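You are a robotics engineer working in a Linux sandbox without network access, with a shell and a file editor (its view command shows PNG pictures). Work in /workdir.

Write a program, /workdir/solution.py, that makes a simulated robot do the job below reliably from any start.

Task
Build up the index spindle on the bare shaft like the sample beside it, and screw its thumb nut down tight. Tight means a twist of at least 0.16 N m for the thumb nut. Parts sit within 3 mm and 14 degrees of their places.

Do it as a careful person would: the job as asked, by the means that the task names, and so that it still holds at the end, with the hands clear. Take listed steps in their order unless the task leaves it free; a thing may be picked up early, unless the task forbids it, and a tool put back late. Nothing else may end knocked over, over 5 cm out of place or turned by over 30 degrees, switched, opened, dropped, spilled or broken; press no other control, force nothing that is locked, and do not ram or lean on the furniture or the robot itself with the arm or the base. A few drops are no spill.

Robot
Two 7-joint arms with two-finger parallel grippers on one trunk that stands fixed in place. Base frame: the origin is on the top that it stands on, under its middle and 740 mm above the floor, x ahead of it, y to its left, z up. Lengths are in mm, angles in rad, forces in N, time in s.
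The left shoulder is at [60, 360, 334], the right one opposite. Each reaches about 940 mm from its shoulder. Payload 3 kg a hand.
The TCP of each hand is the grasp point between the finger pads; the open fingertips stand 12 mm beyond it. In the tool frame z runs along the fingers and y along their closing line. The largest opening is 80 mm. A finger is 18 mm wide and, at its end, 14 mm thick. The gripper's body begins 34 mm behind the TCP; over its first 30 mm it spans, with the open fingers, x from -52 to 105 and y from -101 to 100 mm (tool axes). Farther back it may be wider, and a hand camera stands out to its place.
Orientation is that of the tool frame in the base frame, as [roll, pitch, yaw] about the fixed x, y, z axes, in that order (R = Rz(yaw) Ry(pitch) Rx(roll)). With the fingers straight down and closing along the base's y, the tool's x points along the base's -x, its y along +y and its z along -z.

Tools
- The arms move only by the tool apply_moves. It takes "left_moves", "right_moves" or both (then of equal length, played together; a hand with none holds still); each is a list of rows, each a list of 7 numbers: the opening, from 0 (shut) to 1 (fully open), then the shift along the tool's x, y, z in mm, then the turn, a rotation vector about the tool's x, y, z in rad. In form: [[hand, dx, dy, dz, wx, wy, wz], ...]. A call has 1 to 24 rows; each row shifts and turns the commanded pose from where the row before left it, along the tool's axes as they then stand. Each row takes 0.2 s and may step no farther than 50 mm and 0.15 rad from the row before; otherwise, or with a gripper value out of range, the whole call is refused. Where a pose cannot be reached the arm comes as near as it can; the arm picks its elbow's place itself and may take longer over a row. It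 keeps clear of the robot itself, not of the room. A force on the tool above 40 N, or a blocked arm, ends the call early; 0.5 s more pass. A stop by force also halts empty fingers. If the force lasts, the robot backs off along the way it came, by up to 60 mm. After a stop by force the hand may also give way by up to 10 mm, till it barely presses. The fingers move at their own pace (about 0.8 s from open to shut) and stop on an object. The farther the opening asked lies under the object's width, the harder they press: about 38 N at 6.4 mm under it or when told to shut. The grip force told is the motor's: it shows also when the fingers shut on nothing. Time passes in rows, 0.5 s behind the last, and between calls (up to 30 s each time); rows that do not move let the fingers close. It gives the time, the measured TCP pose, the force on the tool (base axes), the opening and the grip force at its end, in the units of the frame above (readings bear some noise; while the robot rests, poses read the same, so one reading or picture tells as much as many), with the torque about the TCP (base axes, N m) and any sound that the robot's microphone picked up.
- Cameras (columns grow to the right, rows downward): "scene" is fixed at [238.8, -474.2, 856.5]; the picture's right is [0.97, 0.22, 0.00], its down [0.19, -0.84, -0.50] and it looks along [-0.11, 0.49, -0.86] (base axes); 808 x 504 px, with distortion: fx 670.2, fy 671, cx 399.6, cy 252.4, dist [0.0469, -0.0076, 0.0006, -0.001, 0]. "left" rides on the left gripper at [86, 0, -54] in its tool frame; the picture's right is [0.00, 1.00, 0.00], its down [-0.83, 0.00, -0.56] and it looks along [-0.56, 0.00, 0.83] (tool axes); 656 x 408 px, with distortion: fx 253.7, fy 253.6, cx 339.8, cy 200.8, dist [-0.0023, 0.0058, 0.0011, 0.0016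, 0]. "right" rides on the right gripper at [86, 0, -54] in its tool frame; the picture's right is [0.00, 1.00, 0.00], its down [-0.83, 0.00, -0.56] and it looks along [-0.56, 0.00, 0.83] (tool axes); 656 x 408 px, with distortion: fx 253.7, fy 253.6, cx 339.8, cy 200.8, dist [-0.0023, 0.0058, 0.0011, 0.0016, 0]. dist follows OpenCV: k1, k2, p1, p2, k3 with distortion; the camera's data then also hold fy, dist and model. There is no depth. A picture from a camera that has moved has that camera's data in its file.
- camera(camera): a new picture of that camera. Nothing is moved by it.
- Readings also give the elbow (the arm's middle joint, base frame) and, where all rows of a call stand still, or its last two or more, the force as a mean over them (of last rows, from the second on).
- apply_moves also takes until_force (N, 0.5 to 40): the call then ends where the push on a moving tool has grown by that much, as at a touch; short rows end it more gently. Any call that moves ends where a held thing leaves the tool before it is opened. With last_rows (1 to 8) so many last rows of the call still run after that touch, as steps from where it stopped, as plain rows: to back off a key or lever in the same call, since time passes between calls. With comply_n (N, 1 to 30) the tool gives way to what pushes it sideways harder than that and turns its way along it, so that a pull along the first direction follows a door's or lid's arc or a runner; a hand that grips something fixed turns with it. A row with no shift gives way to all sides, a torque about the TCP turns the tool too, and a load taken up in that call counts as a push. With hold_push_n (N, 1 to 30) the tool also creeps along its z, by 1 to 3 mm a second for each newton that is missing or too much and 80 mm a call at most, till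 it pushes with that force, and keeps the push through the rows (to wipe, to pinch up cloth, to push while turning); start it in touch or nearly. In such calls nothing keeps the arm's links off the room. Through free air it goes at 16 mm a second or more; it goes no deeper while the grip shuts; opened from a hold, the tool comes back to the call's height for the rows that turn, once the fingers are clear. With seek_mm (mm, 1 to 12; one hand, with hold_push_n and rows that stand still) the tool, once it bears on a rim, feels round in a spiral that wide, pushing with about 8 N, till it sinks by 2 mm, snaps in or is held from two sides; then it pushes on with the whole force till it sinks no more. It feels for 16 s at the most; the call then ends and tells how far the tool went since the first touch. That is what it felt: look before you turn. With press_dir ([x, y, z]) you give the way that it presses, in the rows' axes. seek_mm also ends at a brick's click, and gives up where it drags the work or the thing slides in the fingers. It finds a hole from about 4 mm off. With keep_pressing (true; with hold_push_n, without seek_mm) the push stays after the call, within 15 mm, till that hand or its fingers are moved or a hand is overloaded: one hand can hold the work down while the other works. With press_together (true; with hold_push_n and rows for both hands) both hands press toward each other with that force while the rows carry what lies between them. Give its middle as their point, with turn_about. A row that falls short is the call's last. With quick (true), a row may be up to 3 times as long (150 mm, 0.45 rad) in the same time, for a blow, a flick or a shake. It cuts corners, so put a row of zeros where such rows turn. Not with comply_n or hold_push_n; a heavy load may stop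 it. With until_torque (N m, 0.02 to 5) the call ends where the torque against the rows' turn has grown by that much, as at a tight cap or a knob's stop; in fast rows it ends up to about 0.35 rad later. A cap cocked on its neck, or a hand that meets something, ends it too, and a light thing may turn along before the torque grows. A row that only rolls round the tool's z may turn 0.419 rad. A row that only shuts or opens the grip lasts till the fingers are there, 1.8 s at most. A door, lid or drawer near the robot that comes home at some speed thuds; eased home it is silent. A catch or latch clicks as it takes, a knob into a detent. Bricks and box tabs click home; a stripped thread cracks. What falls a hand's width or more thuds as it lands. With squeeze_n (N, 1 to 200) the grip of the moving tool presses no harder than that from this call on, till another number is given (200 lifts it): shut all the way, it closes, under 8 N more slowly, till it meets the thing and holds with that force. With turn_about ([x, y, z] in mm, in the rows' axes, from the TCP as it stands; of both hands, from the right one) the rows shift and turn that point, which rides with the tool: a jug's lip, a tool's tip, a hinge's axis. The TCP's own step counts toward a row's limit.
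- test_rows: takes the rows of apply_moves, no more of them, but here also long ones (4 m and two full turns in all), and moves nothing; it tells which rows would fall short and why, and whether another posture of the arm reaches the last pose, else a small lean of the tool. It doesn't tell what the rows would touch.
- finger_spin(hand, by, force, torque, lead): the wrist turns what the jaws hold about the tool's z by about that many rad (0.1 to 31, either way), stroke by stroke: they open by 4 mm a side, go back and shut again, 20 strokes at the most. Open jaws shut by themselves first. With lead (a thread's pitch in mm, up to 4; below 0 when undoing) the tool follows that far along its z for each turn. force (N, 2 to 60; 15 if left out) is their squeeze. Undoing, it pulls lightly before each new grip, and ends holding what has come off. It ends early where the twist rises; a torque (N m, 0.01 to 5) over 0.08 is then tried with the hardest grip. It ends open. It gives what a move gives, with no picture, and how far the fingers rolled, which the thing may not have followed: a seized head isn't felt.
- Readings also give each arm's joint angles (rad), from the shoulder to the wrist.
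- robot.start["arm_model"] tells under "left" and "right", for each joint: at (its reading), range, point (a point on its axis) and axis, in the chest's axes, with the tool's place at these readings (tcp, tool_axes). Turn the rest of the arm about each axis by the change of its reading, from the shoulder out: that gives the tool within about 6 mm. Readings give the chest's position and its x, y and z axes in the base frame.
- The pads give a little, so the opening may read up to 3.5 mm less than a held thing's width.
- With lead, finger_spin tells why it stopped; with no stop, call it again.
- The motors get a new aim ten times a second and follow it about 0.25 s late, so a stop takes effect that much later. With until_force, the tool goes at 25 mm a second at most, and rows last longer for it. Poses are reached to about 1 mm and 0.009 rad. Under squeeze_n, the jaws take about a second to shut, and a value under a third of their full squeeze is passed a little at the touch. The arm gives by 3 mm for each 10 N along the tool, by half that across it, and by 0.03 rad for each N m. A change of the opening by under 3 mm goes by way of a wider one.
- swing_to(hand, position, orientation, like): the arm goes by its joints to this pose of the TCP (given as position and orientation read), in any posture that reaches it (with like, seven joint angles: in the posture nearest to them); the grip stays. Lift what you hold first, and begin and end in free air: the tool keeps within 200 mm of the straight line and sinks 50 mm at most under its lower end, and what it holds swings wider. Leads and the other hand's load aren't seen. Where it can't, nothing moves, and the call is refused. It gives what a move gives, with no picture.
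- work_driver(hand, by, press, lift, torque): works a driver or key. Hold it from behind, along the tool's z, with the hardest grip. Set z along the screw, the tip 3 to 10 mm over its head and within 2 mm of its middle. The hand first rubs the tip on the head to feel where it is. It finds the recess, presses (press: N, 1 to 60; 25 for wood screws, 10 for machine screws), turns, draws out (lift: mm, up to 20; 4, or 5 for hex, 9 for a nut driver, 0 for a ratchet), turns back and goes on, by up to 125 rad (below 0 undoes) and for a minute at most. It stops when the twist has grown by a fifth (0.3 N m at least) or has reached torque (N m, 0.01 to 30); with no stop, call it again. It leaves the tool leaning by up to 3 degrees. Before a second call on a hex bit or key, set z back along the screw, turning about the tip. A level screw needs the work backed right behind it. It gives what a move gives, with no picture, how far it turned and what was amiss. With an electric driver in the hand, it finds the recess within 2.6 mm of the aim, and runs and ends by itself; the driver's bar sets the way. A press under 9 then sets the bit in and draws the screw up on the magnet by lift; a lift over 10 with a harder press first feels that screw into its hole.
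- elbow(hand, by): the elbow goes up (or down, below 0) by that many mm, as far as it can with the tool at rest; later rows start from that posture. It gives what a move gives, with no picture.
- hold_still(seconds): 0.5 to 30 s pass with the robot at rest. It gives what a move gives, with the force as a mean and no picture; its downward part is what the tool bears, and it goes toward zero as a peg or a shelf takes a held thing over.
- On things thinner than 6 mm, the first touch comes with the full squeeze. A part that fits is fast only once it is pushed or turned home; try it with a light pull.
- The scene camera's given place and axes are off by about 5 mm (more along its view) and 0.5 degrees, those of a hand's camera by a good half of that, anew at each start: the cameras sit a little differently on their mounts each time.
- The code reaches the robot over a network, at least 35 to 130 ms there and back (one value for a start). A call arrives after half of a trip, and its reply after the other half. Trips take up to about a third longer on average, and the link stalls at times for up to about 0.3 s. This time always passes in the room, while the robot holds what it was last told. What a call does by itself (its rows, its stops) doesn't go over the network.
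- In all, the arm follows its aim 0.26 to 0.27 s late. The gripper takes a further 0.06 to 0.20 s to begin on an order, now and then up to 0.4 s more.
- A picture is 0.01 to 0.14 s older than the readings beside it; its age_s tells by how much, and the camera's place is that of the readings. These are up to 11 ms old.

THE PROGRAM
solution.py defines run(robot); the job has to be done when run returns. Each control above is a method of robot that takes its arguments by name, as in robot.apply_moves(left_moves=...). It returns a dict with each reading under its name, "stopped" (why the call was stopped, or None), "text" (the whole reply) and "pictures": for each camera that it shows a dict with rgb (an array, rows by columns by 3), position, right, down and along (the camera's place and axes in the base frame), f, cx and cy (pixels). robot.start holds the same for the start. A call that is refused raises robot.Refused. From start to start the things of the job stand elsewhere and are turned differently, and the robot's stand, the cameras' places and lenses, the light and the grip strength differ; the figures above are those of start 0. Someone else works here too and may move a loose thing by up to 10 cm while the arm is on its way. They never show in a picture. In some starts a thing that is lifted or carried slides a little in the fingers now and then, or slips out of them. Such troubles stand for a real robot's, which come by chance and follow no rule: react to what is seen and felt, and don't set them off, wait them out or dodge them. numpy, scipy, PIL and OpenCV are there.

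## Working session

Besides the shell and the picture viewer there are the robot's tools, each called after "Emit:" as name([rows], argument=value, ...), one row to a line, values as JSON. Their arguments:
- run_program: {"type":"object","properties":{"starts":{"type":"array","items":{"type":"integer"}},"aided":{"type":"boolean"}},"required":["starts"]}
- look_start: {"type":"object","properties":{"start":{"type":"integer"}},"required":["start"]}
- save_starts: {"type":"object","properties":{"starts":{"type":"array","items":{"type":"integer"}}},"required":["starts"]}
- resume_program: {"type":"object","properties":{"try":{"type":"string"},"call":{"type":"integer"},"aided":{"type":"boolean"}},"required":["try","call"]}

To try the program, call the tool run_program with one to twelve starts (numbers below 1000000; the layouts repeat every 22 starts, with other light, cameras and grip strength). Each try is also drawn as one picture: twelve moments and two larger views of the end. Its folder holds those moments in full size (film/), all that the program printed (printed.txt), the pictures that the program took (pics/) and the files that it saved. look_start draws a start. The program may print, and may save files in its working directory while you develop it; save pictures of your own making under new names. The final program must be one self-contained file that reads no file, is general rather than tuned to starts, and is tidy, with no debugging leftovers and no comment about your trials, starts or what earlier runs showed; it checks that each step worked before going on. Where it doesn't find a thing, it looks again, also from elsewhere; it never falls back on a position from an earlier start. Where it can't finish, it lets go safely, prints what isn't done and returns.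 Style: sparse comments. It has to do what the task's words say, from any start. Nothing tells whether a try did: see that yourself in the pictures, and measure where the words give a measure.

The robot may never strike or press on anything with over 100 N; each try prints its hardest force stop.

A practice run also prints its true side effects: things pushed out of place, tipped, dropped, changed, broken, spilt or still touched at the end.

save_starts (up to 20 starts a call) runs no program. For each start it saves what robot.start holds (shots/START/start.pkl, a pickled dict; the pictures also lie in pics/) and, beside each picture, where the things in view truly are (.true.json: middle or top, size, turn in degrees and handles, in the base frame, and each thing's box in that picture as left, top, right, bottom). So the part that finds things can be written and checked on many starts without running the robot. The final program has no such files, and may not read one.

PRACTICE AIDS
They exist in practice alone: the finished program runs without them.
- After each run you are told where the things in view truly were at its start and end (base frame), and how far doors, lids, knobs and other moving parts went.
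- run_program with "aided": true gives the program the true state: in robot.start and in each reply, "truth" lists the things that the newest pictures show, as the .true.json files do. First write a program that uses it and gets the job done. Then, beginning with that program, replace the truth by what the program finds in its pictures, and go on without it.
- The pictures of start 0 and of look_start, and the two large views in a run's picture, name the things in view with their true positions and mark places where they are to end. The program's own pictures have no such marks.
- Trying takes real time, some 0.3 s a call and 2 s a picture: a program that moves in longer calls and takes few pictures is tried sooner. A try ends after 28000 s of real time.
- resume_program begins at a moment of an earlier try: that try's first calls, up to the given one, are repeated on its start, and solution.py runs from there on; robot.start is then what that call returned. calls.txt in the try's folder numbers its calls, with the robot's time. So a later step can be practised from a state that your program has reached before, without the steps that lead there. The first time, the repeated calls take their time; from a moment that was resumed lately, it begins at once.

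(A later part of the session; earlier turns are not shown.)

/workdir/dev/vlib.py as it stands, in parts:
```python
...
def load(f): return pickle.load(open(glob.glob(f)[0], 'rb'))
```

```bash
cd /workdir/dev; cat s_kin.py; cat s_reach.py
```

```text
"""Builds the index spindle like its sample and tightens the thumb nut."""
import cv2
import numpy as np
from scipy import ndimage
from scipy.optimize import least_squares
from scipy.spatial.transform import Rotation

# ---------------------------------------------------------------- arm model

HANDS = ("left", "right")
OTHER = {"left": "right", "right": "left"}
SIDE = {"left": 1.0, "right": -1.0}
SHOULDER = {h: np.array([60.0, 360.0 * SIDE[h], 334.0]) for h in HANDS}
SIGN = {"left": np.array([-1.0, 1, -1, 1, -1, 1, -1]), "right": np.ones(7)}
Q_LO = np.array([-2.862, -1.728, -2.862, 0.105, -2.862, -0.576, -3.648])
Q_HI = np.array([2.862, 1.728, 2.862, 3.037, 2.862, 3.124, 2.077])
LEVER = np.array([500.0, 550, 400, 500, 220, 240, 110])
UPPER = np.array([82.5, 0, 316])
FORE = np.array([-82.5, 0, 384])
WRIST_OFFSET, TOOL_LENGTH = 88.0, 207.0
CAMERA_AT = np.array([86.0, 0, -54])
UP = np.array([0.0, 0, 1])


def rot(axis, angle):
    c, s = np.cos(angle), np.sin(angle)
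    i, j = (axis + 1) % 3, (axis + 2) % 3
    R = np.zeros(np.shape(angle) + (3, 3))
    R[..., axis, axis] = 1
    R[..., i, i] = R[..., j, j] = c
    R[..., i, j], R[..., j, i] = -s, s
    return R


def wrap(angle):
    return (angle + np.pi) % (2 * np.pi) - np.pi


def rotvec(R):
    return Rotation.from_matrix(R).as_rotvec()


def turned(vector):
    return Rotation.from_rotvec(vector).as_matrix()


def tool_axes(yaw, pitch=0.0):
    """Fingers down, the camera looking toward `yaw`; a positive pitch raises the camera."""
    return rot(2, yaw) @ np.diag([-1.0, 1, -1]) @ rot(1, pitch)


def forward(hand, q):
    """Axes and origins of the links; the last of each is the tool's."""
    a = np.asarray(q, float) * SIGN[hand]
    R = [rot(2, a[..., 0])]
    for j in range(1, 7):
        R.append(R[-1] @ rot(1 if j % 2 else 2, a[..., j]))
    shoulder = np.broadcast_to(SHOULDER[hand], a.shape[:-1] + (3,))
    elbow = shoulder + R[2] @ UPPER
    wrist = elbow + R[3] @ FORE
    flange = wrist - WRIST_OFFSET * R[5][..., 0]
    return R, [shoulder, shoulder, elbow, elbow, wrist, flange, flange + TOOL_LENGTH * R[6][..., 2]]


def tool_pose(hand, q):
    R, at = forward(hand, q)
    return at[6], R[6]


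def limit_room(q):
    return np.minimum(q - Q_LO, Q_HI - q).min(-1)


def postures(hand, p, R, step=0.05):
    """All joint solutions for a tool pose, sampled along the last joint."""
    q7 = np.arange(Q_LO[6], Q_HI[6], step) * SIGN[hand][6]
    R6 = R @ rot(2, -q7)
    wrist = p - TOOL_LENGTH * R[:, 2] + WRIST_OFFSET * R6[:, :, 0]
    v = np.einsum("nji,nj->ni", R6, SHOULDER[hand] - wrist)
    a, b = np.linalg.norm(UPPER), np.linalg.norm(FORE)
    c = (a * a + b * b - (v * v).sum(1)) / (2 * a * b)
    q4 = np.pi + np.arcsin(UPPER[0] / a) - np.arcsin(FORE[0] / b) - np.arccos(np.clip(c, -1, 1))
    u = -FORE - rot(1, -q4) @ UPPER
    sine = -v[:, 1] / u[:, 0]
    real = (abs(c) < 1) & (abs(sine) < 1)
    first = np.arcsin(np.clip(sine, -1, 1))
    middle, found = (Q_LO + Q_HI) / 2, []
    for q5 in (first, np.pi - first):
        q6 = np.arctan2(u[:, 0] * np.cos(q5), u[:, 2]) - np.arctan2(v[:, 0], v[:, 2])
        R3 = R6 @ rot(1, -q6) @ rot(2, -q5) @ rot(1, -q4)
        for s in (1, -1):
            q1 = np.arctan2(s * R3[:, 1, 2], s * R3[:, 0, 2])
            q2 = s * np.arccos(np.clip(R3[:, 2, 2], -1, 1))
            q3 = np.arctan2(s * R3[:, 2, 1], -s * R3[:, 2, 0])
            q = wrap(np.stack([q1, q2, q3, q4, q5, q6, q7], 1) * SIGN[hand] - middle) + middle
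            found.append(q[real & (limit_room(q) > 0)])
    return np.concatenate(found)


def follow(hand, q, p, R, rounds=4):
    """The joints after a short tool move to (p, R) with the least joint motion."""
    q = np.array(q, float)
    for _ in range(rounds):
        axes, at = forward(hand, q)
        w = np.stack([axes[j][..., 1 if j % 2 else 2] * SIGN[hand][j] for j in range(7)], -2)
        pivots = np.stack([at[j] for j in (0, 0, 0, 2, 4, 4, 5)], -2)
        J = np.concatenate([np.cross(w, at[6][..., None, :] - pivots) / 300, w], -1)
        spin = 0.5 * np.cross(np.swapaxes(axes[6], -1, -2), np.swapaxes(R, -1, -2)).sum(-2)
        error = np.concatenate([(p - at[6]) / 300, spin], -1)
        gram = np.swapaxes(J, -1, -2) @ J + 1e-4 * np.eye(6)
        q = q + (J @ np.linalg.solve(gram, error[..., None]))[..., 0]
    return q


# ---------------------------------------------------------------- clearance and paths

def ball_row(a, b, n, radius):
    return [[*c, radius] for c in np.linspace(a, b, n)]


LINK_BALLS = [np.array(b, float) for b in (
    [[0, -75, 0, 56], [0, -45, -70, 56], [0, 0, 0, 58]],
    [[0, 75, 0, 56], [0, 45, 70, 56]] + ball_row([0, 0, 120], [0, 0, 240], 3, 58),
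    ball_row([0, -57, 0], [0, 57, 0], 3, 57) + [[-50, 35, -45, 57]],
    [[-50, -35, 45, 57]] + ball_row([-82.5, 0, 90], [-82.5, 0, 180], 3, 57),
    [[0, 40, -160, 45], [0, 72, -115, 35], [0, 85, -65, 34], [0, 78, 0, 53], [0, 15, 0, 52]],
    [[0, 0, -35, 50], [45, 0, -15, 50], [88, -8, 0, 50], [0, 0, 25, 48]],
    [[0, 0, -128, 46], [45, -45, -128, 26], [45, 45, -128, 26], [-36, 0, -54, 26],
     [90, 0, -60, 20], [66, 0, -80, 11], [44, 0, -96, 12]]
    + ball_row([0, -72, -88], [0, 72, -88], 6, 33) + ball_row([0, -82, -55], [0, 82, -55], 10, 22))]
RADII = np.concatenate([b[:, 3] for b in LINK_BALLS] + [[15, 15, 10, 10]])
LINK = np.concatenate([[j] * len(b) for j, b in enumerate(LINK_BALLS)] + [[7] * 4])
ON_HAND = LINK >= 6


def hand_balls(opening):
    y = opening / 2
    return np.vstack([LINK_BALLS[6][:, :3], [[0, y + 12, -20], [0, -y - 12, -20], [0, y + 7, 2], [0, -y - 7, 2]]])


def arm_balls(hand, q, opening):
    R, at = forward(hand, np.atleast_2d(q))
    local = [b[:, :3] for b in LINK_BALLS[:6]] + [hand_balls(opening)]
    return np.concatenate([at[j][:, None] + b @ R[j].transpose(0, 2, 1) for j, b in enumerate(local)], 1)


def to_cylinder(c, x, y, radius, top):
    side, above = np.hypot(c[..., 0] - x, c[..., 1] - y) - radius, c[..., 2] - top
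    return np.hypot(np.maximum(side, 0), np.maximum(above, 0)) + np.minimum(np.maximum(side, above), 0)


def to_box(c, low, high):
    d = np.maximum(low - c, c - np.array(high))
    return np.linalg.norm(np.maximum(d, 0), axis=-1) + np.minimum(d.max(-1), 0)


def between_balls(a, ra, b, rb):
    square = (a * a).sum(-1)[..., None] + (b * b).sum(-1)[..., None, :] - 2 * a @ np.swapaxes(b, -1, -2)
    return (np.sqrt(np.maximum(square, 0)) - ra[:, None] - rb).min((-1, -2))


class Space:
    """What one arm has to keep clear of: the room, the robot and upright cylinders (x, y, radius, top)."""

    def __init__(self, hand, other_q, wall, cylinders, opening=80.0, load=None):
        self.hand, self.wall, self.cylinders, self.opening, self.load = hand, wall, cylinders, opening, load
        self.other = arm_balls(OTHER[hand], other_q, 80.0)[0]

    def surroundings(self, c):
        d = [self.wall - c[..., 0], to_cylinder(c, 0, 0, 20, 2000), to_cylinder(c, 0, 0, 51, 60),
             to_box(c, [-105, -29, 60], [72, 29, 111]), c[..., 0] + 400,
             np.maximum(540 - abs(c[..., 1]), c[..., 2] - 330), 950 - abs(c[..., 1])]
        for x, y, _ in SHOULDER.values():
            d += [to_cylinder(c, x - 4, y, 76, 75), to_box(c, [x - 155, y - 95, -50], [x + 30, y + 95, 16]),
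                  to_box(c, [x - 140, y - 80, -50], [x + 20, y + 80, 75])]
        x, y, z = SHOULDER[OTHER[self.hand]]
        d.append(to_cylinder(c, x, y, 58, z))
        return np.minimum.reduce(d + [to_cylinder(c, *cylinder) for cylinder in self.cylinders])

    def hand_room(self, p, R):
        c = p[..., None, :] + hand_balls(self.opening) @ np.swapaxes(R, -1, -2)
        floor = np.where(LINK[ON_HAND] < 7, c[..., 2], np.inf)
        return (np.minimum(self.surroundings(c), floor) - RADII[ON_HAND]).min(-1)

    def room(self, q):
        """The least distance to anything; the upper links count 12 mm thicker than they are."""
        c = arm_balls(self.hand, q, self.opening)
        d = np.minimum(self.surroundings(c), np.where(LINK < 7, c[..., 2], np.inf)) - RADII - 12.0 * ~ON_HAND
        near, far = LINK <= 1, LINK >= 4
        x, y, z = SHOULDER[self.hand]
        return np.minimum.reduce([
            d[:, LINK >= 1].min(1),
            (to_cylinder(c[:, far], x, y, 58, z) - RADII[far]).min(1),
            between_balls(c[:, far], RADII[far], c[:, near], RADII[near]),
            between_balls(c[:, LINK >= 1], RADII[LINK >= 1], self.other, RADII) - 15])

    def travel_room(self, q):
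        """As room, with the tool well above the bench and a load kept over it, hanging down."""
        p, R = tool_pose(self.hand, np.atleast_2d(q))
        d = [self.room(q), p[:, 2] - 45, 400 * limit_room(np.atleast_2d(q)) + 10]
        if self.load:
            d += [self.surroundings(p + 8 * R[:, :, 2]) - self.load, 300 - p[:, 2], p[:, 0] + 30,
                  330 - abs(p[:, 1]), 200 * (-R[:, 2, 2] - 0.7)]
        return np.minimum.reduce(d)


def joint_distance(a, b):
    return np.linalg.norm((a - b) * LEVER, axis=-1)


def plan_path(space, start, goal, rng, margin=22.0, effort=500):
    """Joint waypoints from start to goal (two growing trees, then shortcuts), or None."""
    ends = np.array([start, goal])
    at_ends = space.travel_room(ends) - 2

    def free_part(a, b):
        q = np.linspace(a, b, int(joint_distance(a, b) / 14) + 2)[1:]
        need = np.minimum(margin, (at_ends + 0.06 * joint_distance(q[:, None], ends)).min(1))
        bad = np.flatnonzero(space.travel_room(q) < need)
        return (b, True) if not len(bad) else (q[bad[0] - 3] if bad[0] >= 5 else None, False)

    def sample():
        if rng.random() < 0.5:
            p = rng.uniform([100, -300, 150], [380, 300, 290 if space.load else 520])
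            q = postures(space.hand, p, tool_axes(rng.uniform(-np.pi, np.pi)), 0.15)
            if len(q):
                return q[np.argmin(joint_distance(q, ends[rng.integers(2)]) + rng.uniform(0, 900, len(q)))]
        q = start + rng.random() * (goal - start) + rng.normal(size=7) * rng.uniform(0.1, 0.8)
        return np.clip(q, Q_LO + 0.05, Q_HI - 0.05)

    def grow(tree, target):
        nearest = min(tree, key=lambda branch: joint_distance(branch[-1], target))
        q, arrived = free_part(nearest[-1], target)
        if q is not None:
            tree.append(nearest + [q])
        return q, arrived

    if free_part(start, goal)[1]:
        return [start, goal]
    trees = [[start]], [[goal]]
    for n in range(effort):
        q, _ = grow(trees[n % 2], sample())
        if q is not None and grow(trees[1 - n % 2], q)[1]:
            path = trees[0][-1] + trees[1][-1][-2::-1]
            break
    else:
        return None
    for _ in range(40):
        if len(path) < 3:
            break
        i, j = sorted(rng.choice(len(path) - 1, 2, replace=False))
        a, b = (path[k] + rng.random() * (path[k + 1] - path[k]) for k in (i, j))
        if free_part(a, b)[1]:
            path = path[:i + 1] + [a, b] + path[j + 1:]
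    short = [path.pop(0)]
    while path:
        k = next((k for k in range(len(path) - 1, 0, -1) if free_part(short[-1], path[k])[1]), 0)
        short.append(path[k])
        path = path[k + 1:]
    return short


def plain_postures(hand, p, R, step=0.05):
    """Solutions with neither the upper arm nor the wrist twisted round, thinned out."""
    q = postures(hand, p, R, step / 3)
    q = q[(abs(q[:, 2]) < 2.1) & (abs(q[:, 4]) < 1.9) & (q[:, 0] > -1.0) & (limit_room(q) > 0.04)]
    return q[np.unique(np.round(q[:, [0, 2, 4]] / (4 * step)), axis=0, return_index=True)[1]]


def best_column(space, p, R, top):
    """The best posture for going straight down from the height `top` to p: (merit, joints at the top)."""
    points = np.linspace(p, [p[0], p[1], top], int((top - p[2]) / 18) + 2)
    if space.hand_room(points, R).min() < 1:
        return -np.inf, None
    q = plain_postures(space.hand, p, R)
    if not len(q):
        return -np.inf, None
    room, slack, twist = np.inf, np.inf, 0
    for point in points:
        q = follow(space.hand, q, point, R, 2)
        room, slack = np.minimum(room, space.room(q)), np.minimum(slack, limit_room(q))
        twist = np.maximum(twist, np.maximum(abs(q[:, 2]) - 1.2, 0) + np.maximum(abs(q[:, 4]) - 1.0, 0))
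    merit = np.minimum(room, 15) + 0.2 * np.minimum(room, 45) + 50 * np.minimum(slack, 0.25) - 8 * twist
    merit[(room < 1) | (slack < 0.05)] = -np.inf
    return merit.max(), q[merit.argmax()]
```

```bash
cd /workdir/dev; cat x2.py; cat e5.py; cat vlib.py; cat mont.py crop.py
```

```text
import pickle, time
np.set_printoptions(suppress=True, precision=2, linewidth=200)
RNG = np.random.default_rng(0)
D = np.radians
class X:
    def __init__(s, robot):
        s.r = robot; s.st = dict(robot.start); s.g = {'left': 1., 'right': 1.}; s.n = 0; s.cyl = []; s.load = None; s.cmd = {}; s.chunk = 500
        for h in HANDS: s.cmd[h] = s.pose(h)
    def upd(s, o):
        s.st.update(o); return o
    def J(s, h): return np.array(s.st[h + '_joint angles'])
    def pose(s, h):
        return np.array(s.st[h + '_position'], float), Rotation.from_euler('xyz', s.st[h + '_orientation']).as_matrix()
    def space(s, h): return Space(h, s.J(OTHER[h]), 448., s.cyl, s.g[h] * 80, s.load)
    def sw(s, h, q):
        t = time.process_time(); path = plan_path(s.space(h), s.J(h), np.array(q, float), RNG)
        print('plan', h, np.array(q), None if path is None else len(path), '%.1fs' % (time.process_time() - t))
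        if path is None: return False
        for a, b in zip(path, path[1:]):
            n = int(np.ceil(joint_distance(a, b) / s.chunk))
            for i in range(1, n + 1):
                q = a + (b - a) * i / n; p, R = tool_pose(h, q); t0 = s.st['time_s']; q0 = s.J(h)
                try: o = s.upd(s.r.swing_to(hand=h, position=p.tolist(), orientation=Rotation.from_matrix(R).as_euler('xyz').tolist(), like=q.tolist()))
                except s.r.Refused as e:
                    print('  REFUSED', q0, '->', q, p, s.space(h).room(q), e); return False
                s.cmd[h] = p, R
                if abs(s.J(h) - q).max() > .03 or o['stopped']: print('  swing dqmax %.2f' % abs(q - q0).max(), 'dt %.1f' % (o['time_s'] - t0), 'dq', s.J(h) - q, 'dp', s.pose(h)[0] - p, o['stopped'])
        return True
    def best(s, h, p, R, like=None, w=.02):
        q = postures(h, np.array(p, float), R); sp = s.space(h)
        sc = np.minimum(sp.room(q), 30) + 100 * np.minimum(limit_room(q), .3) - w * joint_distance(q, s.J(h) if like is None else like)
        return q[sc.argmax()]
    def rows(s, h, p, R, step=45., turn=.14, frm=None):
        p0, R0 = frm or s.cmd[h]
        w = rotvec(R0.T @ R); p = np.array(p, float)
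        n = max(1, int(np.ceil(max(np.linalg.norm(p - p0) / step, np.linalg.norm(w) / turn))))
        return [[float(s.g[h])] + ((R0 @ turned(w * i / n)).T @ (p - p0) / n).tolist() + (w / n).tolist() for i in range(n)]
    def go(s, h, p, R=None, step=45., g=None, turn=.14, frm=None, **kw):
        if g is not None: s.g[h] = g
        if R is None: R = s.cmd[h][1]
        p = np.array(p, float); rows = s.rows(h, p, R, step, turn, frm); q0 = s.J(h); p0, R0 = s.pose(h)
        for i in range(0, len(rows), 24):
            o = s.upd(s.r.apply_moves(**{h + '_moves': rows[i:i + 24]}, **kw))
            if o['stopped']: break
        q, Q = s.pose(h); s.cmd[h] = (q, Q) if o['stopped'] else (p, R)
        pred = q0
        for t in np.linspace(0, 1, 8)[1:]: pred = follow(h, pred, p0 + t * (q - p0), R0 @ turned(t * rotvec(R0.T @ Q)))
        print('go', h[0], p, 'err', q - p, np.degrees(rotvec(Q @ R.T)), 'F', o[h + '_ft_force'], 'T', o[h + '_torque'], 'w', o[h + '_grip_width'], 'stop', o['stopped'], 't', o['time_s'], 'dq', s.J(h) - pred if abs(s.J(h) - pred).max() > .02 else '')
        return o
    def pic(s, c, tag=''):
        o = s.upd(s.r.camera(camera=c))
        p = o['pictures'][c]
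        pickle.dump(dict(pic=p, tag=tag, cam=c, st={k: v for k, v in s.st.items() if k not in ('pictures',)}), open(f'p{s.n:03d}_{tag}.pkl', 'wb')); s.n += 1
        return p
    def truth(s, n): return next((t for t in s.st.get('truth', []) if n in t['name']), None)
PARK = np.array([-1.57, 0, 0, 1.75, 0, 1.39, 0])
def natural(x, h, p, R, like=None):
    q = postures(h, np.array(p, float), R); sp = x.space(h)
    q = q[(abs(q[:, 2]) < 1.9) & (abs(q[:, 4]) < 1.8) & (q[:, 0] > -1)]
    sc = np.minimum(sp.room(q), 30) + 100 * np.minimum(limit_room(q), .3) - .01 * joint_distance(q, x.J(h) if like is None else like)
    return q[sc.argmax()], sc.max()
def run(robot):
    x = X(robot); x.cyl = [(155, 50, 8, 112), (155, 50, 64, 22), (265, 305, 64, 22), (265, 305, 30, 112)]
    T = {t['name'].split()[-1]: t for t in robot.start['truth']}
    x.sw('left', PARK); h = 'right'; S = np.array([155., 50, 0])
    for n, H, zg, yaw in (('pulley', 20, 20, 20), ('disc', 14, 16.5, 40), ('spacer', 14, 15, 90), ('flag', 14, 16.5, 90), ('nut', 14, 14, 60)):
        t = T[n]; c = np.array(t['centre'], float); flat = D(t['yaw'] - 90)
        if n == 'flag': c[:2] += 8 * np.array([np.cos(flat), np.sin(flat)])
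        R = tool_axes(D(yaw)); x.load = None
        x.sw(h, natural(x, h, [c[0], c[1], 70], R)[0])
        x.go(h, [c[0], c[1], 60], R, g=(t['size'][0] if n in ('pulley', 'nut') else 24) / 80 + .2)
        x.pic(h, n + '_pre')
        x.go(h, [c[0], c[1], zg], R, step=10); x.pic(h, n + '_low')
        o = x.go(h, [c[0], c[1], zg], R, g=0.); print('grip', o[h + '_finger_force']); x.pic(h, n + '_shut')
        x.go(h, [c[0], c[1], 80], R, step=15); x.pic(h, n + '_up'); print(x.truth(n))
        x.load = 30; x.g[h] = .4
        y2 = D(yaw) + np.pi - flat if n not in ('nut', 'spacer') else D(60)
        R = tool_axes(y2); x.sw(h, natural(x, h, S + [0, 0, 150], R)[0]); x.g[h] = 0.
        x.go(h, S + [0, 0, 112 + zg + 5], R, step=10); x.pic(h, n + '_over'); print(x.truth(n))
        if n == 'nut': break
        zs = {'flag': 96}.get(n, 83)
        o = x.go(h, S + [0, 0, zs], R, step=4, until_force=8); x.pic(h, n + '_down'); print(o['text'].split('chest axes')[1][50:], x.truth(n))
        o = x.go(h, x.cmd[h][0], R, g=.75); x.pic(h, n + '_rel'); print(o['text'].split('chest axes')[1][50:], x.truth(n))
        x.go(h, S + [0, 0, 150], R, step=15); x.pic(h, n + '_after'); print(x.truth(n))
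    o = x.go(h, S + [0, 0, 100], R, step=2, until_force=4); x.pic(h, n + '_down'); print(o['text'].split('chest axes')[1][50:], x.truth(n))
    for k in range(5):
        o = x.upd(robot.finger_spin(hand=h, by=20, force=15, torque=.25, lead=1.25)); print(o['text']); x.pic(h, 'spin'); print(x.truth(n))
        if o['stopped']: break
import numpy as np, cv2, pickle, glob
np.set_printoptions(suppress=True, precision=2, linewidth=200)
def project(c, P):
    d = np.asarray(P, float) - c['position']
    z = d @ c['along']; x = d @ c['right'] / z; y = d @ c['down'] / z
    k1, k2, p1, p2, k3 = c['dist']; r2 = x * x + y * y
    s = 1 + r2 * (k1 + r2 * (k2 + r2 * k3))
    return np.stack([c['f'] * (x * s + 2 * p1 * x * y + p2 * (r2 + 2 * x * x)) + c['cx'], c['fy'] * (y * s + p1 * (r2 + 2 * y * y) + 2 * p2 * x * y) + c['cy']], -1)
def plane(c, o, u, v, hu, hv, res):
    a = np.arange(-hu, hu + 1e-6, res); b = np.arange(-hv, hv + 1e-6, res)
    P = np.asarray(o, float) + a[None, :, None] * np.asarray(u, float) + b[:, None, None] * np.asarray(v, float)
    m = project(c, P).astype(np.float32)
    return cv2.remap(c['rgb'], m[..., 0], m[..., 1], cv2.INTER_CUBIC)
def top(c, o, h, res): return plane(c, o, [1, 0, 0], [0, -1, 0], h, h, res)
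def ticks(im, res, step=5):
    im = im.copy(); H, W = im.shape[:2]
    for k in range(-40, 41):
        x = int(round(W // 2 + k * step / res)); y = int(round(H // 2 + k * step / res))
        for j in range(-40, 41):
            yy = int(round(H // 2 + j * step / res))
            if 0 <= x < W and 0 <= yy < H: cv2.circle(im, (x, yy), 1, (255, 0, 255) if (k and j) else (0, 255, 255), -1)
    return im
def save(fn, ims, cols):
    h = max(i.shape[0] for i in ims); w = max(i.shape[1] for i in ims)
    ims = [cv2.copyMakeBorder(i, 0, h - i.shape[0], 0, w - i.shape[1], 0) for i in ims]
    while len(ims) % cols: ims.append(ims[0] * 0)
    cv2.imwrite(fn, np.vstack([np.hstack(ims[i:i + cols]) for i in range(0, len(ims), cols)])[..., ::-1])
def load(f): return pickle.load(open(glob.glob(f)[0], 'rb'))
import sys,cv2,numpy as np
out,cols,scale=sys.argv[1],int(sys.argv[2]),float(sys.argv[3])
ims=[cv2.imread(f) for f in sys.argv[4:]]
h=max(i.shape[0] for i in ims);w=max(i.shape[1] for i in ims)
ims=[cv2.copyMakeBorder(i,0,h-i.shape[0],0,w-i.shape[1],0) for i in ims]
while len(ims)%cols: ims.append(ims[0]*0)
m=np.vstack([np.hstack(ims[i:i+cols]) for i in range(0,len(ims),cols)])
cv2.imwrite(out,cv2.resize(m,None,fx=scale,fy=scale,interpolation=cv2.INTER_AREA if scale<1 else cv2.INTER_CUBIC))
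import sys,cv2,numpy as np
# crop.py out scale cols  file:x0,y0,w,h ...
out,scale,cols=sys.argv[1],float(sys.argv[2]),int(sys.argv[3])
ims=[]
for a in sys.argv[4:]:
    f,b=a.split(':');x,y,w,h=map(int,b.split(','))
    ims.append(cv2.resize(cv2.imread(f)[y:y+h,x:x+w],None,fx=scale,fy=scale,interpolation=cv2.INTER_CUBIC))
h=max(i.shape[0] for i in ims);w=max(i.shape[1] for i in ims)
ims=[cv2.copyMakeBorder(i,0,h-i.shape[0],0,w-i.shape[1],0) for i in ims]
while len(ims)%cols: ims.append(ims[0]*0)
cv2.imwrite(out,np.vstack([np.hstack(ims[i:i+cols]) for i in range(0,len(ims),cols)]))
```

```bash
cd /workdir; ls shots/0 shots/0/pics runs/010_start2 ; python3 dev/mont.py /tmp/m.png 3 0.62 $(for i in 0 1 2 3 4 5 6 7 8 9 10 11; do ls shots/$i/pics/*scene.png; done)
```

```text
runs/010_start2:
calls.txt
film
film.png
p000_pulley_pre.pkl
p001_pulley_low.pkl
p002_pulley_shut.pkl
p003_pulley_up.pkl
p004_pulley_over.pkl
p005_pulley_down.pkl
p006_pulley_rel.pkl
p007_pulley_after.pkl
p008_disc_pre.pkl
p009_disc_low.pkl
p010_disc_shut.pkl
p011_disc_up.pkl
p012_disc_over.pkl
p013_disc_down.pkl
p014_disc_rel.pkl
p015_disc_after.pkl
p016_spacer_pre.pkl
p017_spacer_low.pkl
p018_spacer_shut.pkl
p019_spacer_up.pkl
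p020_spacer_over.pkl
p021_spacer_down.pkl
p022_spacer_rel.pkl
p023_spacer_after.pkl
p024_flag_pre.pkl
p025_flag_low.pkl
p026_flag_shut.pkl
p027_flag_up.pkl
p028_flag_over.pkl
p029_flag_down.pkl
p030_flag_rel.pkl
p031_flag_after.pkl
p032_nut_pre.pkl
p033_nut_low.pkl
p034_nut_shut.pkl
p035_nut_up.pkl
p036_nut_over.pkl
p037_nut_down.pkl
p038_spin.pkl
p039_spin.pkl
p040_spin.pkl
pics
printed.txt
solution.py

shots/0:
pics
start.pkl

shots/0/pics:
000_left.json
000_left.png
000_left.true.json
000_right.json
000_right.png
000_right.true.json
000_scene.json
000_scene.png
000_scene.true.json
```

View /tmp/m.png

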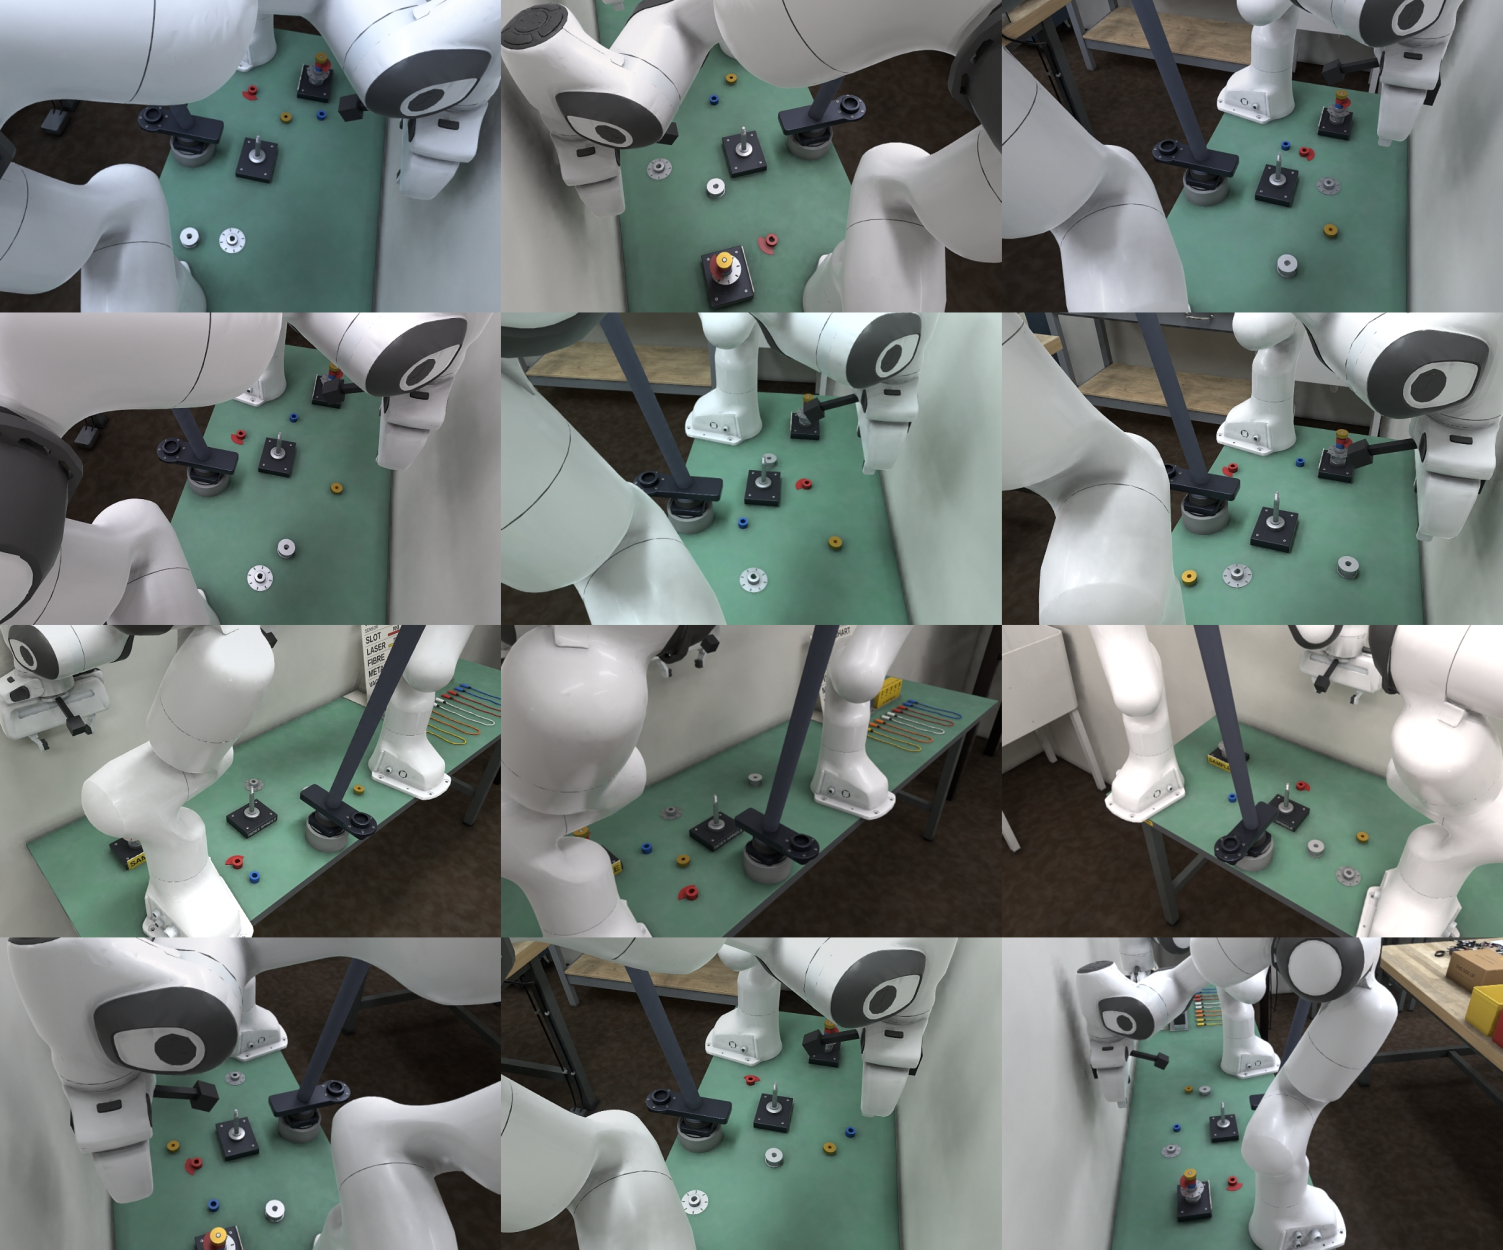

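```bash
cd /workdir; ls runs/010_start2/pics | head -8; python3 dev/mont.py /tmp/m.png 3 0.85 $(ls runs/010_start2/pics/*right.png | sed -n '2,13p')
```

```text
000_left.json
000_left.png
000_right.json
000_right.png
000_scene.json
000_scene.png
011_right.json
011_right.png
```

View /tmp/m.png

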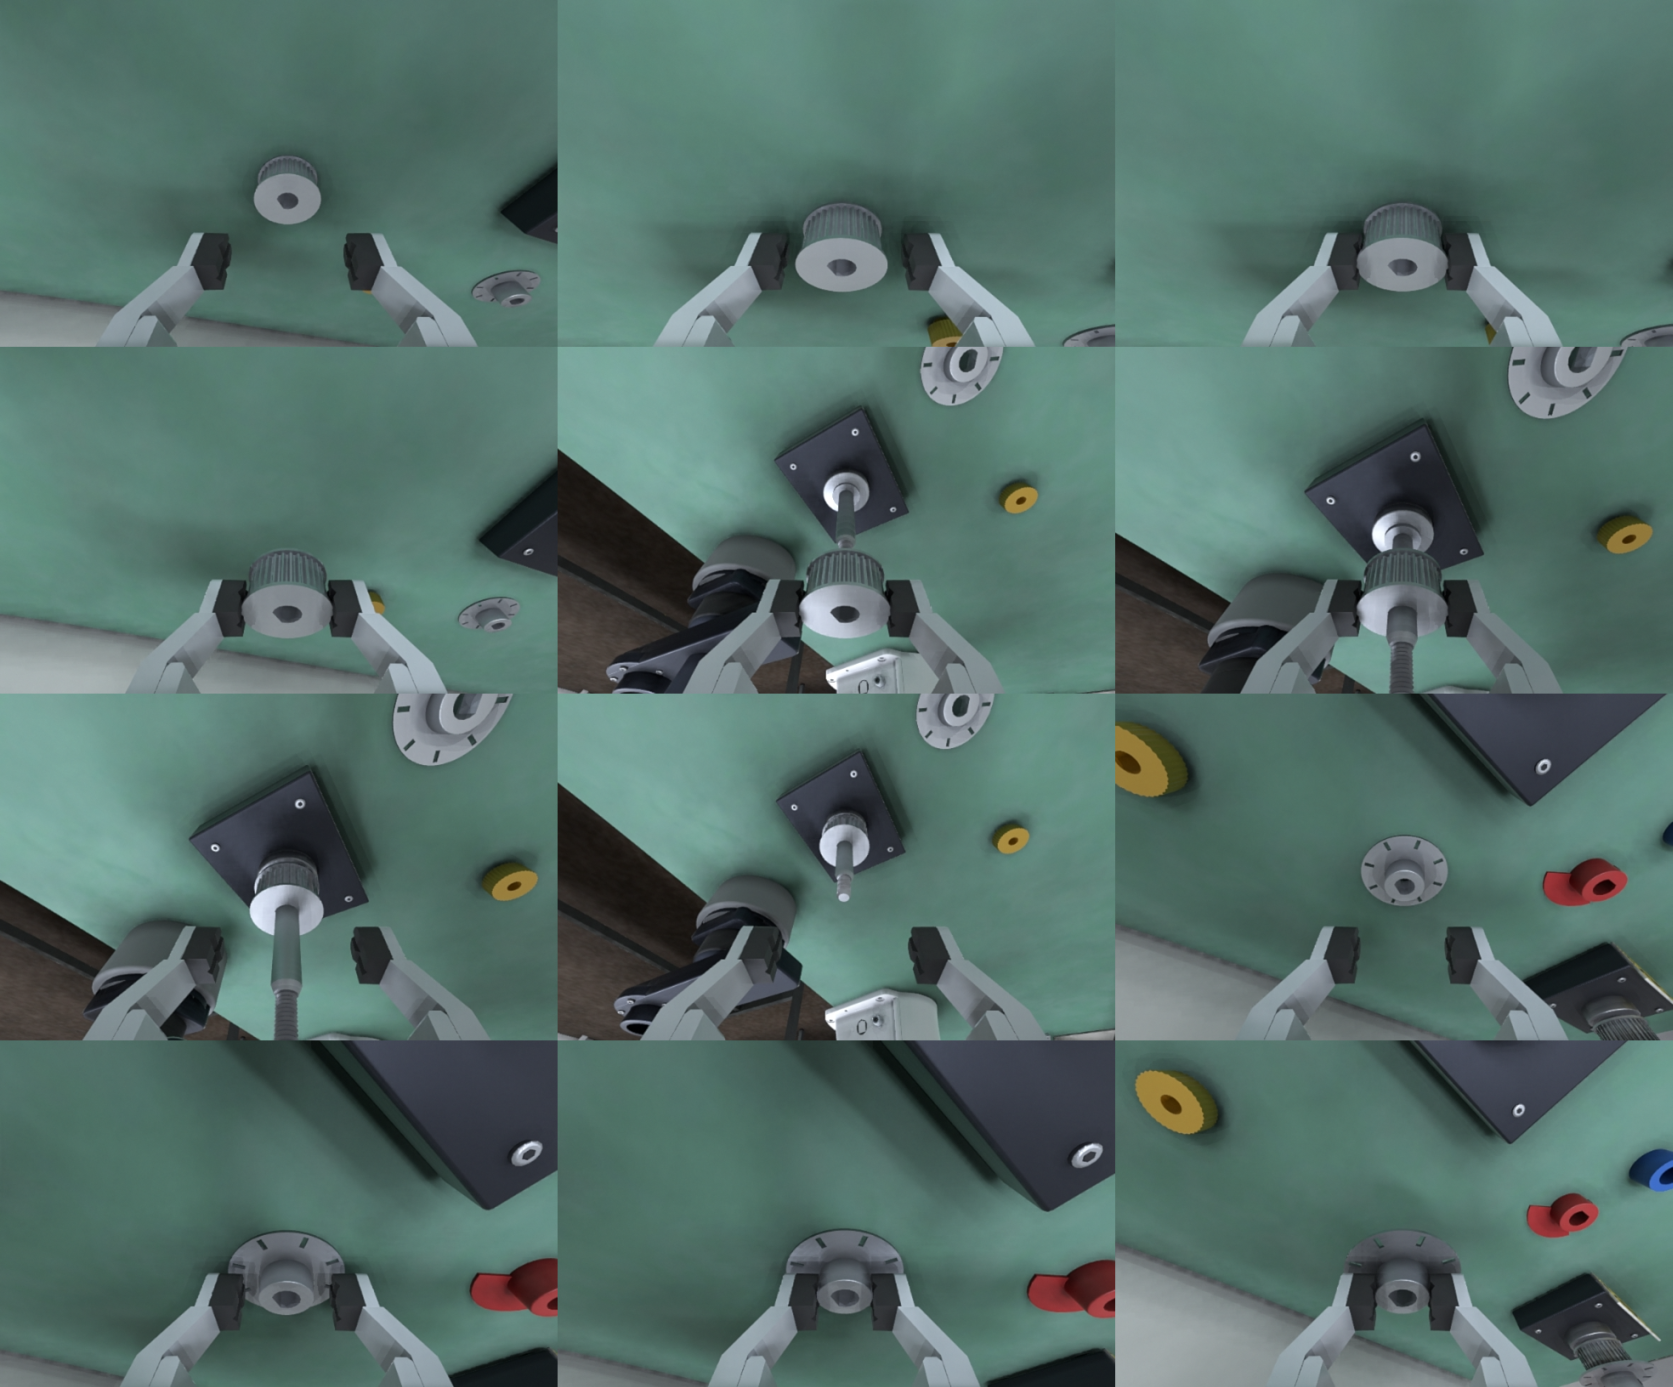

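```bash
cd /workdir/dev; df -h /workdir /tmp | tail -2; du -sh ../runs; cat t_reach.py; python3 - <<'E'
import json,glob
for s in range(22):
    T={}
    for f in glob.glob(f'/workdir/shots/{s}/pics/*.true.json'):
        d=json.load(open(f))
        for t in (d if isinstance(d,list) else d.get('things',d)): T[t['name']]=t
    if s==0: print(json.dumps(list(T.values())[:3]))
    print(s,' '.join('%s(%d,%d)'%(n.split()[-1][:6],t['centre'][0],t['centre'][1]) for n,t in sorted(T.items())))
E
```

```text
/dev/vda        252G  1.7G   80G   3% /
/dev/vda        252G  1.7G   80G   3% /
138M	../runs
exec(open('s_kin.py').read()); exec(open('s_reach.py').read())
import json, time
np.set_printoptions(suppress=True, precision=2, linewidth=200)
PARK = np.array([-1.57, 0, 0, 1.75, 0, 1.39, 0])
RAD = dict(pulley=(19.5, 20), disc=(28, 14), spacer=(11, 14), flag=(28, 14), nut=(14, 14)); W = dict(pulley=38, disc=24, spacer=22, flag=24, nut=28)
def fixed(by): return [(155, by, 28, 112), (268, by + 255, 30, 114), (268, by + 255, 64, 26)] + [(155 + a, by + b, 22, 20) for a in (-22, 22) for b in (-32, 0, 32)]
ch = lambda m: ' ' if m == -np.inf else str(int(np.clip(m / 4, 0, 9)))
for by in (0, 50, 100):
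    for h in HANDS:
        sp = Space(h, PARK, 448, fixed(by)[1:], 50)
        print(by, h[0], '|' + ''.join(ch(best_column(sp, np.array([155., by, 83]), tool_axes(y), 150)[0]) for y in np.radians(np.arange(-180, 180, 10))) + '|')
for i in range(22):
    T = json.load(open(f'../shots/{i if i != 18 else 18}/pics/000_scene.true.json'))['things']; by = T[-1]['centre'][1]
    P = {}
    for t in T[:-1]:
        n = t['name'].split()[-1]; c = np.array(t['centre'])
        if n == 'flag': a = np.radians(t['yaw'] - 90); c[:2] += 8 * np.array([np.cos(a), np.sin(a)])
        P[n] = c
    for n in list(P):
        c = P.pop(n); cyl = fixed(by) + [(v[0], v[1], *RAD[k]) for k, v in P.items()]
        out = []; t0 = time.time()
        for pitch, top in ((0, 130), (0, 70), (.3, 70), (-.3, 70)):
            L = []
            for h in HANDS:
                sp = Space(h, PARK, 448, cyl, W[n] + 14)
                L.append(''.join(ch(best_column(sp, np.array([c[0], c[1], 20 if n == 'pulley' else 16]), tool_axes(y, pitch), top)[0]) for y in np.radians(np.arange(-180, 180, 10))))
            out.append(f'{pitch:4} {top:3} L|{L[0]}| R|{L[1]}|')
            if max(''.join(L)) >= '7': break
        if len(out) > 1: print(i, n, c[:2], by, '%.1fs' % (time.time() - t0)); print('\n'.join(out))
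[{"name": "toothed pulley", "centre": [57.0, -216.0, 10.0], "size": [37.0, 37.0, 20.0], "yaw": -58.0, "tilt": 0, "foot_top_z": [0.0, 20.0]}, {"name": "slotted disc", "centre": [145.0, -199.0, 7.0], "size": [55.0, 55.0, 14.0], "yaw": -67.0, "tilt": 0, "foot_top_z": [0.0, 14.0]}, {"name": "shaft spacer", "centre": [285.0, 166.0, 7.0], "size": [22.0, 22.0, 14.0], "yaw": 31.0, "tilt": 0, "foot_top_z": [0.0, 14.0], "box": [317, 10, 340, 39]}]
0 flag(96,197) spacer(285,166) disc(145,-199) base(155,0) nut(199,137) pulley(57,-216)
1 flag(159,214) spacer(187,-174) disc(347,-16) base(155,0) nut(130,-229) pulley(235,69)
2 flag(201,182) spacer(144,191) disc(269,90) base(155,50) nut(290,-41) pulley(221,-146)
3 flag(41,146) spacer(174,244) disc(178,-212) base(155,100) nut(313,43) pulley(221,-138)
4 flag(254,131) spacer(119,-11) disc(157,-146) base(155,100) nut(320,-44) pulley(162,201)
5 flag(-2,180) spacer(162,255) disc(112,-129) base(155,0) nut(30,-165) pulley(310,-59)
6 flag(78,214) spacer(15,212) disc(261,2) base(155,100) nut(54,-192) pulley(128,-78)
7 flag(62,161) spacer(227,143) disc(298,21) base(155,0) nut(136,115) pulley(241,-227)
8 flag(278,17) spacer(124,149) disc(73,-214) base(155,0) nut(190,-197) pulley(94,-120)
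9 flag(266,39) spacer(245,150) disc(104,-209) base(155,0) nut(302,-20) pulley(128,197)
10 flag(74,210) spacer(341,83) disc(41,-167) base(155,100) nut(297,23) pulley(179,-30)
11 flag(151,215) spacer(295,-28) disc(312,61) base(155,0) nut(253,-221) pulley(199,-199)
12 flag(109,126) spacer(285,70) disc(85,-165) base(155,0) nut(250,17) pulley(257,-207)
13 flag(180,139) spacer(177,-93) disc(201,-258) base(155,0) nut(275,60) pulley(58,-102)
14 flag(228,176) spacer(55,204) disc(283,-147) base(155,50) nut(193,-103) pulley(36,140)
15 flag(159,198) spacer(-2,205) disc(202,-258) base(155,100) nut(283,14) pulley(248,-106)
16 flag(211,170) spacer(231,89) disc(342,-143) base(155,0) nut(96,-143) pulley(180,-204)
17 flag(175,208) spacer(87,197) disc(251,-34) base(155,100) nut(228,-213) pulley(57,-124)
18 flag(31,191) spacer(116,142) disc(282,-215) base(155,0) nut(-2,-85)
19 flag(200,-49) spacer(258,17) disc(112,-46) base(155,100) nut(69,-213) pulley(22,126)
20 flag(235,-2) spacer(68,67) disc(179,-86) base(155,100) nut(158,218) pulley(120,-210)
21 flag(295,198) spacer(56,228) disc(191,-25) base(155,100) nut(114,-182) pulley(292,65)
```

```bash
cd /workdir; cut -c1-260 runs/010_start2/printed.txt | tail -62
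```

```text
right_orientation: [3.138, -0.002, 2.951]
right_ft_force: [-0.4, -0.1, -0.6]
right_mean force: [-0.12, 0.2, -0.98]
right_torque: [-0.01, 0.0, -0.01]
right_grip_width: 42.7
right_finger_force: 0.1
right_joint angles: [0.511, 0.101, 0.798, 2.662, -0.175, 0.41, 1.658]
right_elbow: [106.7, -263.6, 644.5]
chest position: [0.2, -0.0, 334.0]
chest axes: [[1.0, 0.0, 0.0], [0.0, 1.0, 0.0], [0.0, 0.0, 1.0]]
fingers rolled: 16.93
strokes: 6
{'name': 'thumb nut', 'centre': [155.0, 50.0, 109.0], 'size': [28.0, 28.0, 14.0], 'yaw': 124.0, 'tilt': 0, 'foot_top_z': [102.0, 116.0]}
time_s: 238.2
left_position: [61.0, 923.1, 455.6]
left_orientation: [-3.14, 0.003, -1.569]
left_ft_force: [-0.7, 1.0, 0.1]
left_mean force: [-0.34, 0.05, -0.2]
left_torque: [0.03, -0.03, -0.04]
left_grip_width: 79.8
left_finger_force: 0.1
left_joint angles: [-1.459, -0.003, -0.11, 1.754, 0.002, 1.388, 0.002]
left_elbow: [60.9, 443.3, 651.6]
right_position: [155.3, 49.9, 113.7]
right_orientation: [-3.137, 0.001, 2.944]
right_ft_force: [-0.2, 0.4, 0.6]
right_mean force: [0.1, 0.08, 0.18]
right_torque: [-0.04, 0.0, 0.01]
right_grip_width: 41.8
right_finger_force: 0.0
right_joint angles: [0.754, 0.098, 0.564, 2.656, -0.134, 0.412, 1.635]
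right_elbow: [103.5, -259.4, 641.6]
chest position: [0.2, -0.0, 334.0]
chest axes: [[1.0, 0.0, 0.0], [0.0, 1.0, 0.0], [0.0, 0.0, 1.0]]
fingers rolled: 15.708
strokes: 6
{'name': 'thumb nut', 'centre': [155.0, 50.0, 106.0], 'size': [28.0, 28.0, 14.0], 'yaw': -56.0, 'tilt': 0, 'foot_top_z': [99.0, 113.0]}
time_s: 273.3
left_position: [61.0, 923.1, 455.6]
left_orientation: [-3.14, 0.003, -1.569]
left_ft_force: [0.9, 0.4, -0.5]
left_mean force: [-0.01, 0.13, 0.09]
left_torque: [-0.01, 0.02, 0.01]
left_grip_width: 79.8
left_finger_force: 0.1
left_joint angles: [-1.459, -0.003, -0.11, 1.754, 0.002, 1.388, 0.002]
left_elbow: [60.9, 443.3, 651.6]
right_position: [155.3, 49.2, 111.8]
right_orientation: [-3.141, -0.005, -1.225]
right_ft_force: [-0.4, -0.9, -0.2]
right_mean force: [-0.06, -0.02, -0.02]
right_torque: [0.0, 0.0, 0.02]
right_grip_width: 41.8
right_finger_force: 0.1
right_joint angles: [0.557, 0.12, 0.747, 2.656, -0.213, 0.41, -0.421]
right_elbow: [113.4, -261.6, 638.6]
chest position: [0.2, -0.0, 334.0]
chest axes: [[1.0, 0.0, 0.0], [0.0, 1.0, 0.0], [0.0, 0.0, 1.0]]
fingers rolled: 4.974
strokes: 4
stopped: the twist at the wrist rose to the torque asked for
{'name': 'thumb nut', 'centre': [155.0, 50.0, 105.0], 'size': [28.0, 28.0, 14.0], 'yaw': 5.0, 'tilt': 0, 'foot_top_z': [98.0, 112.0]}
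```

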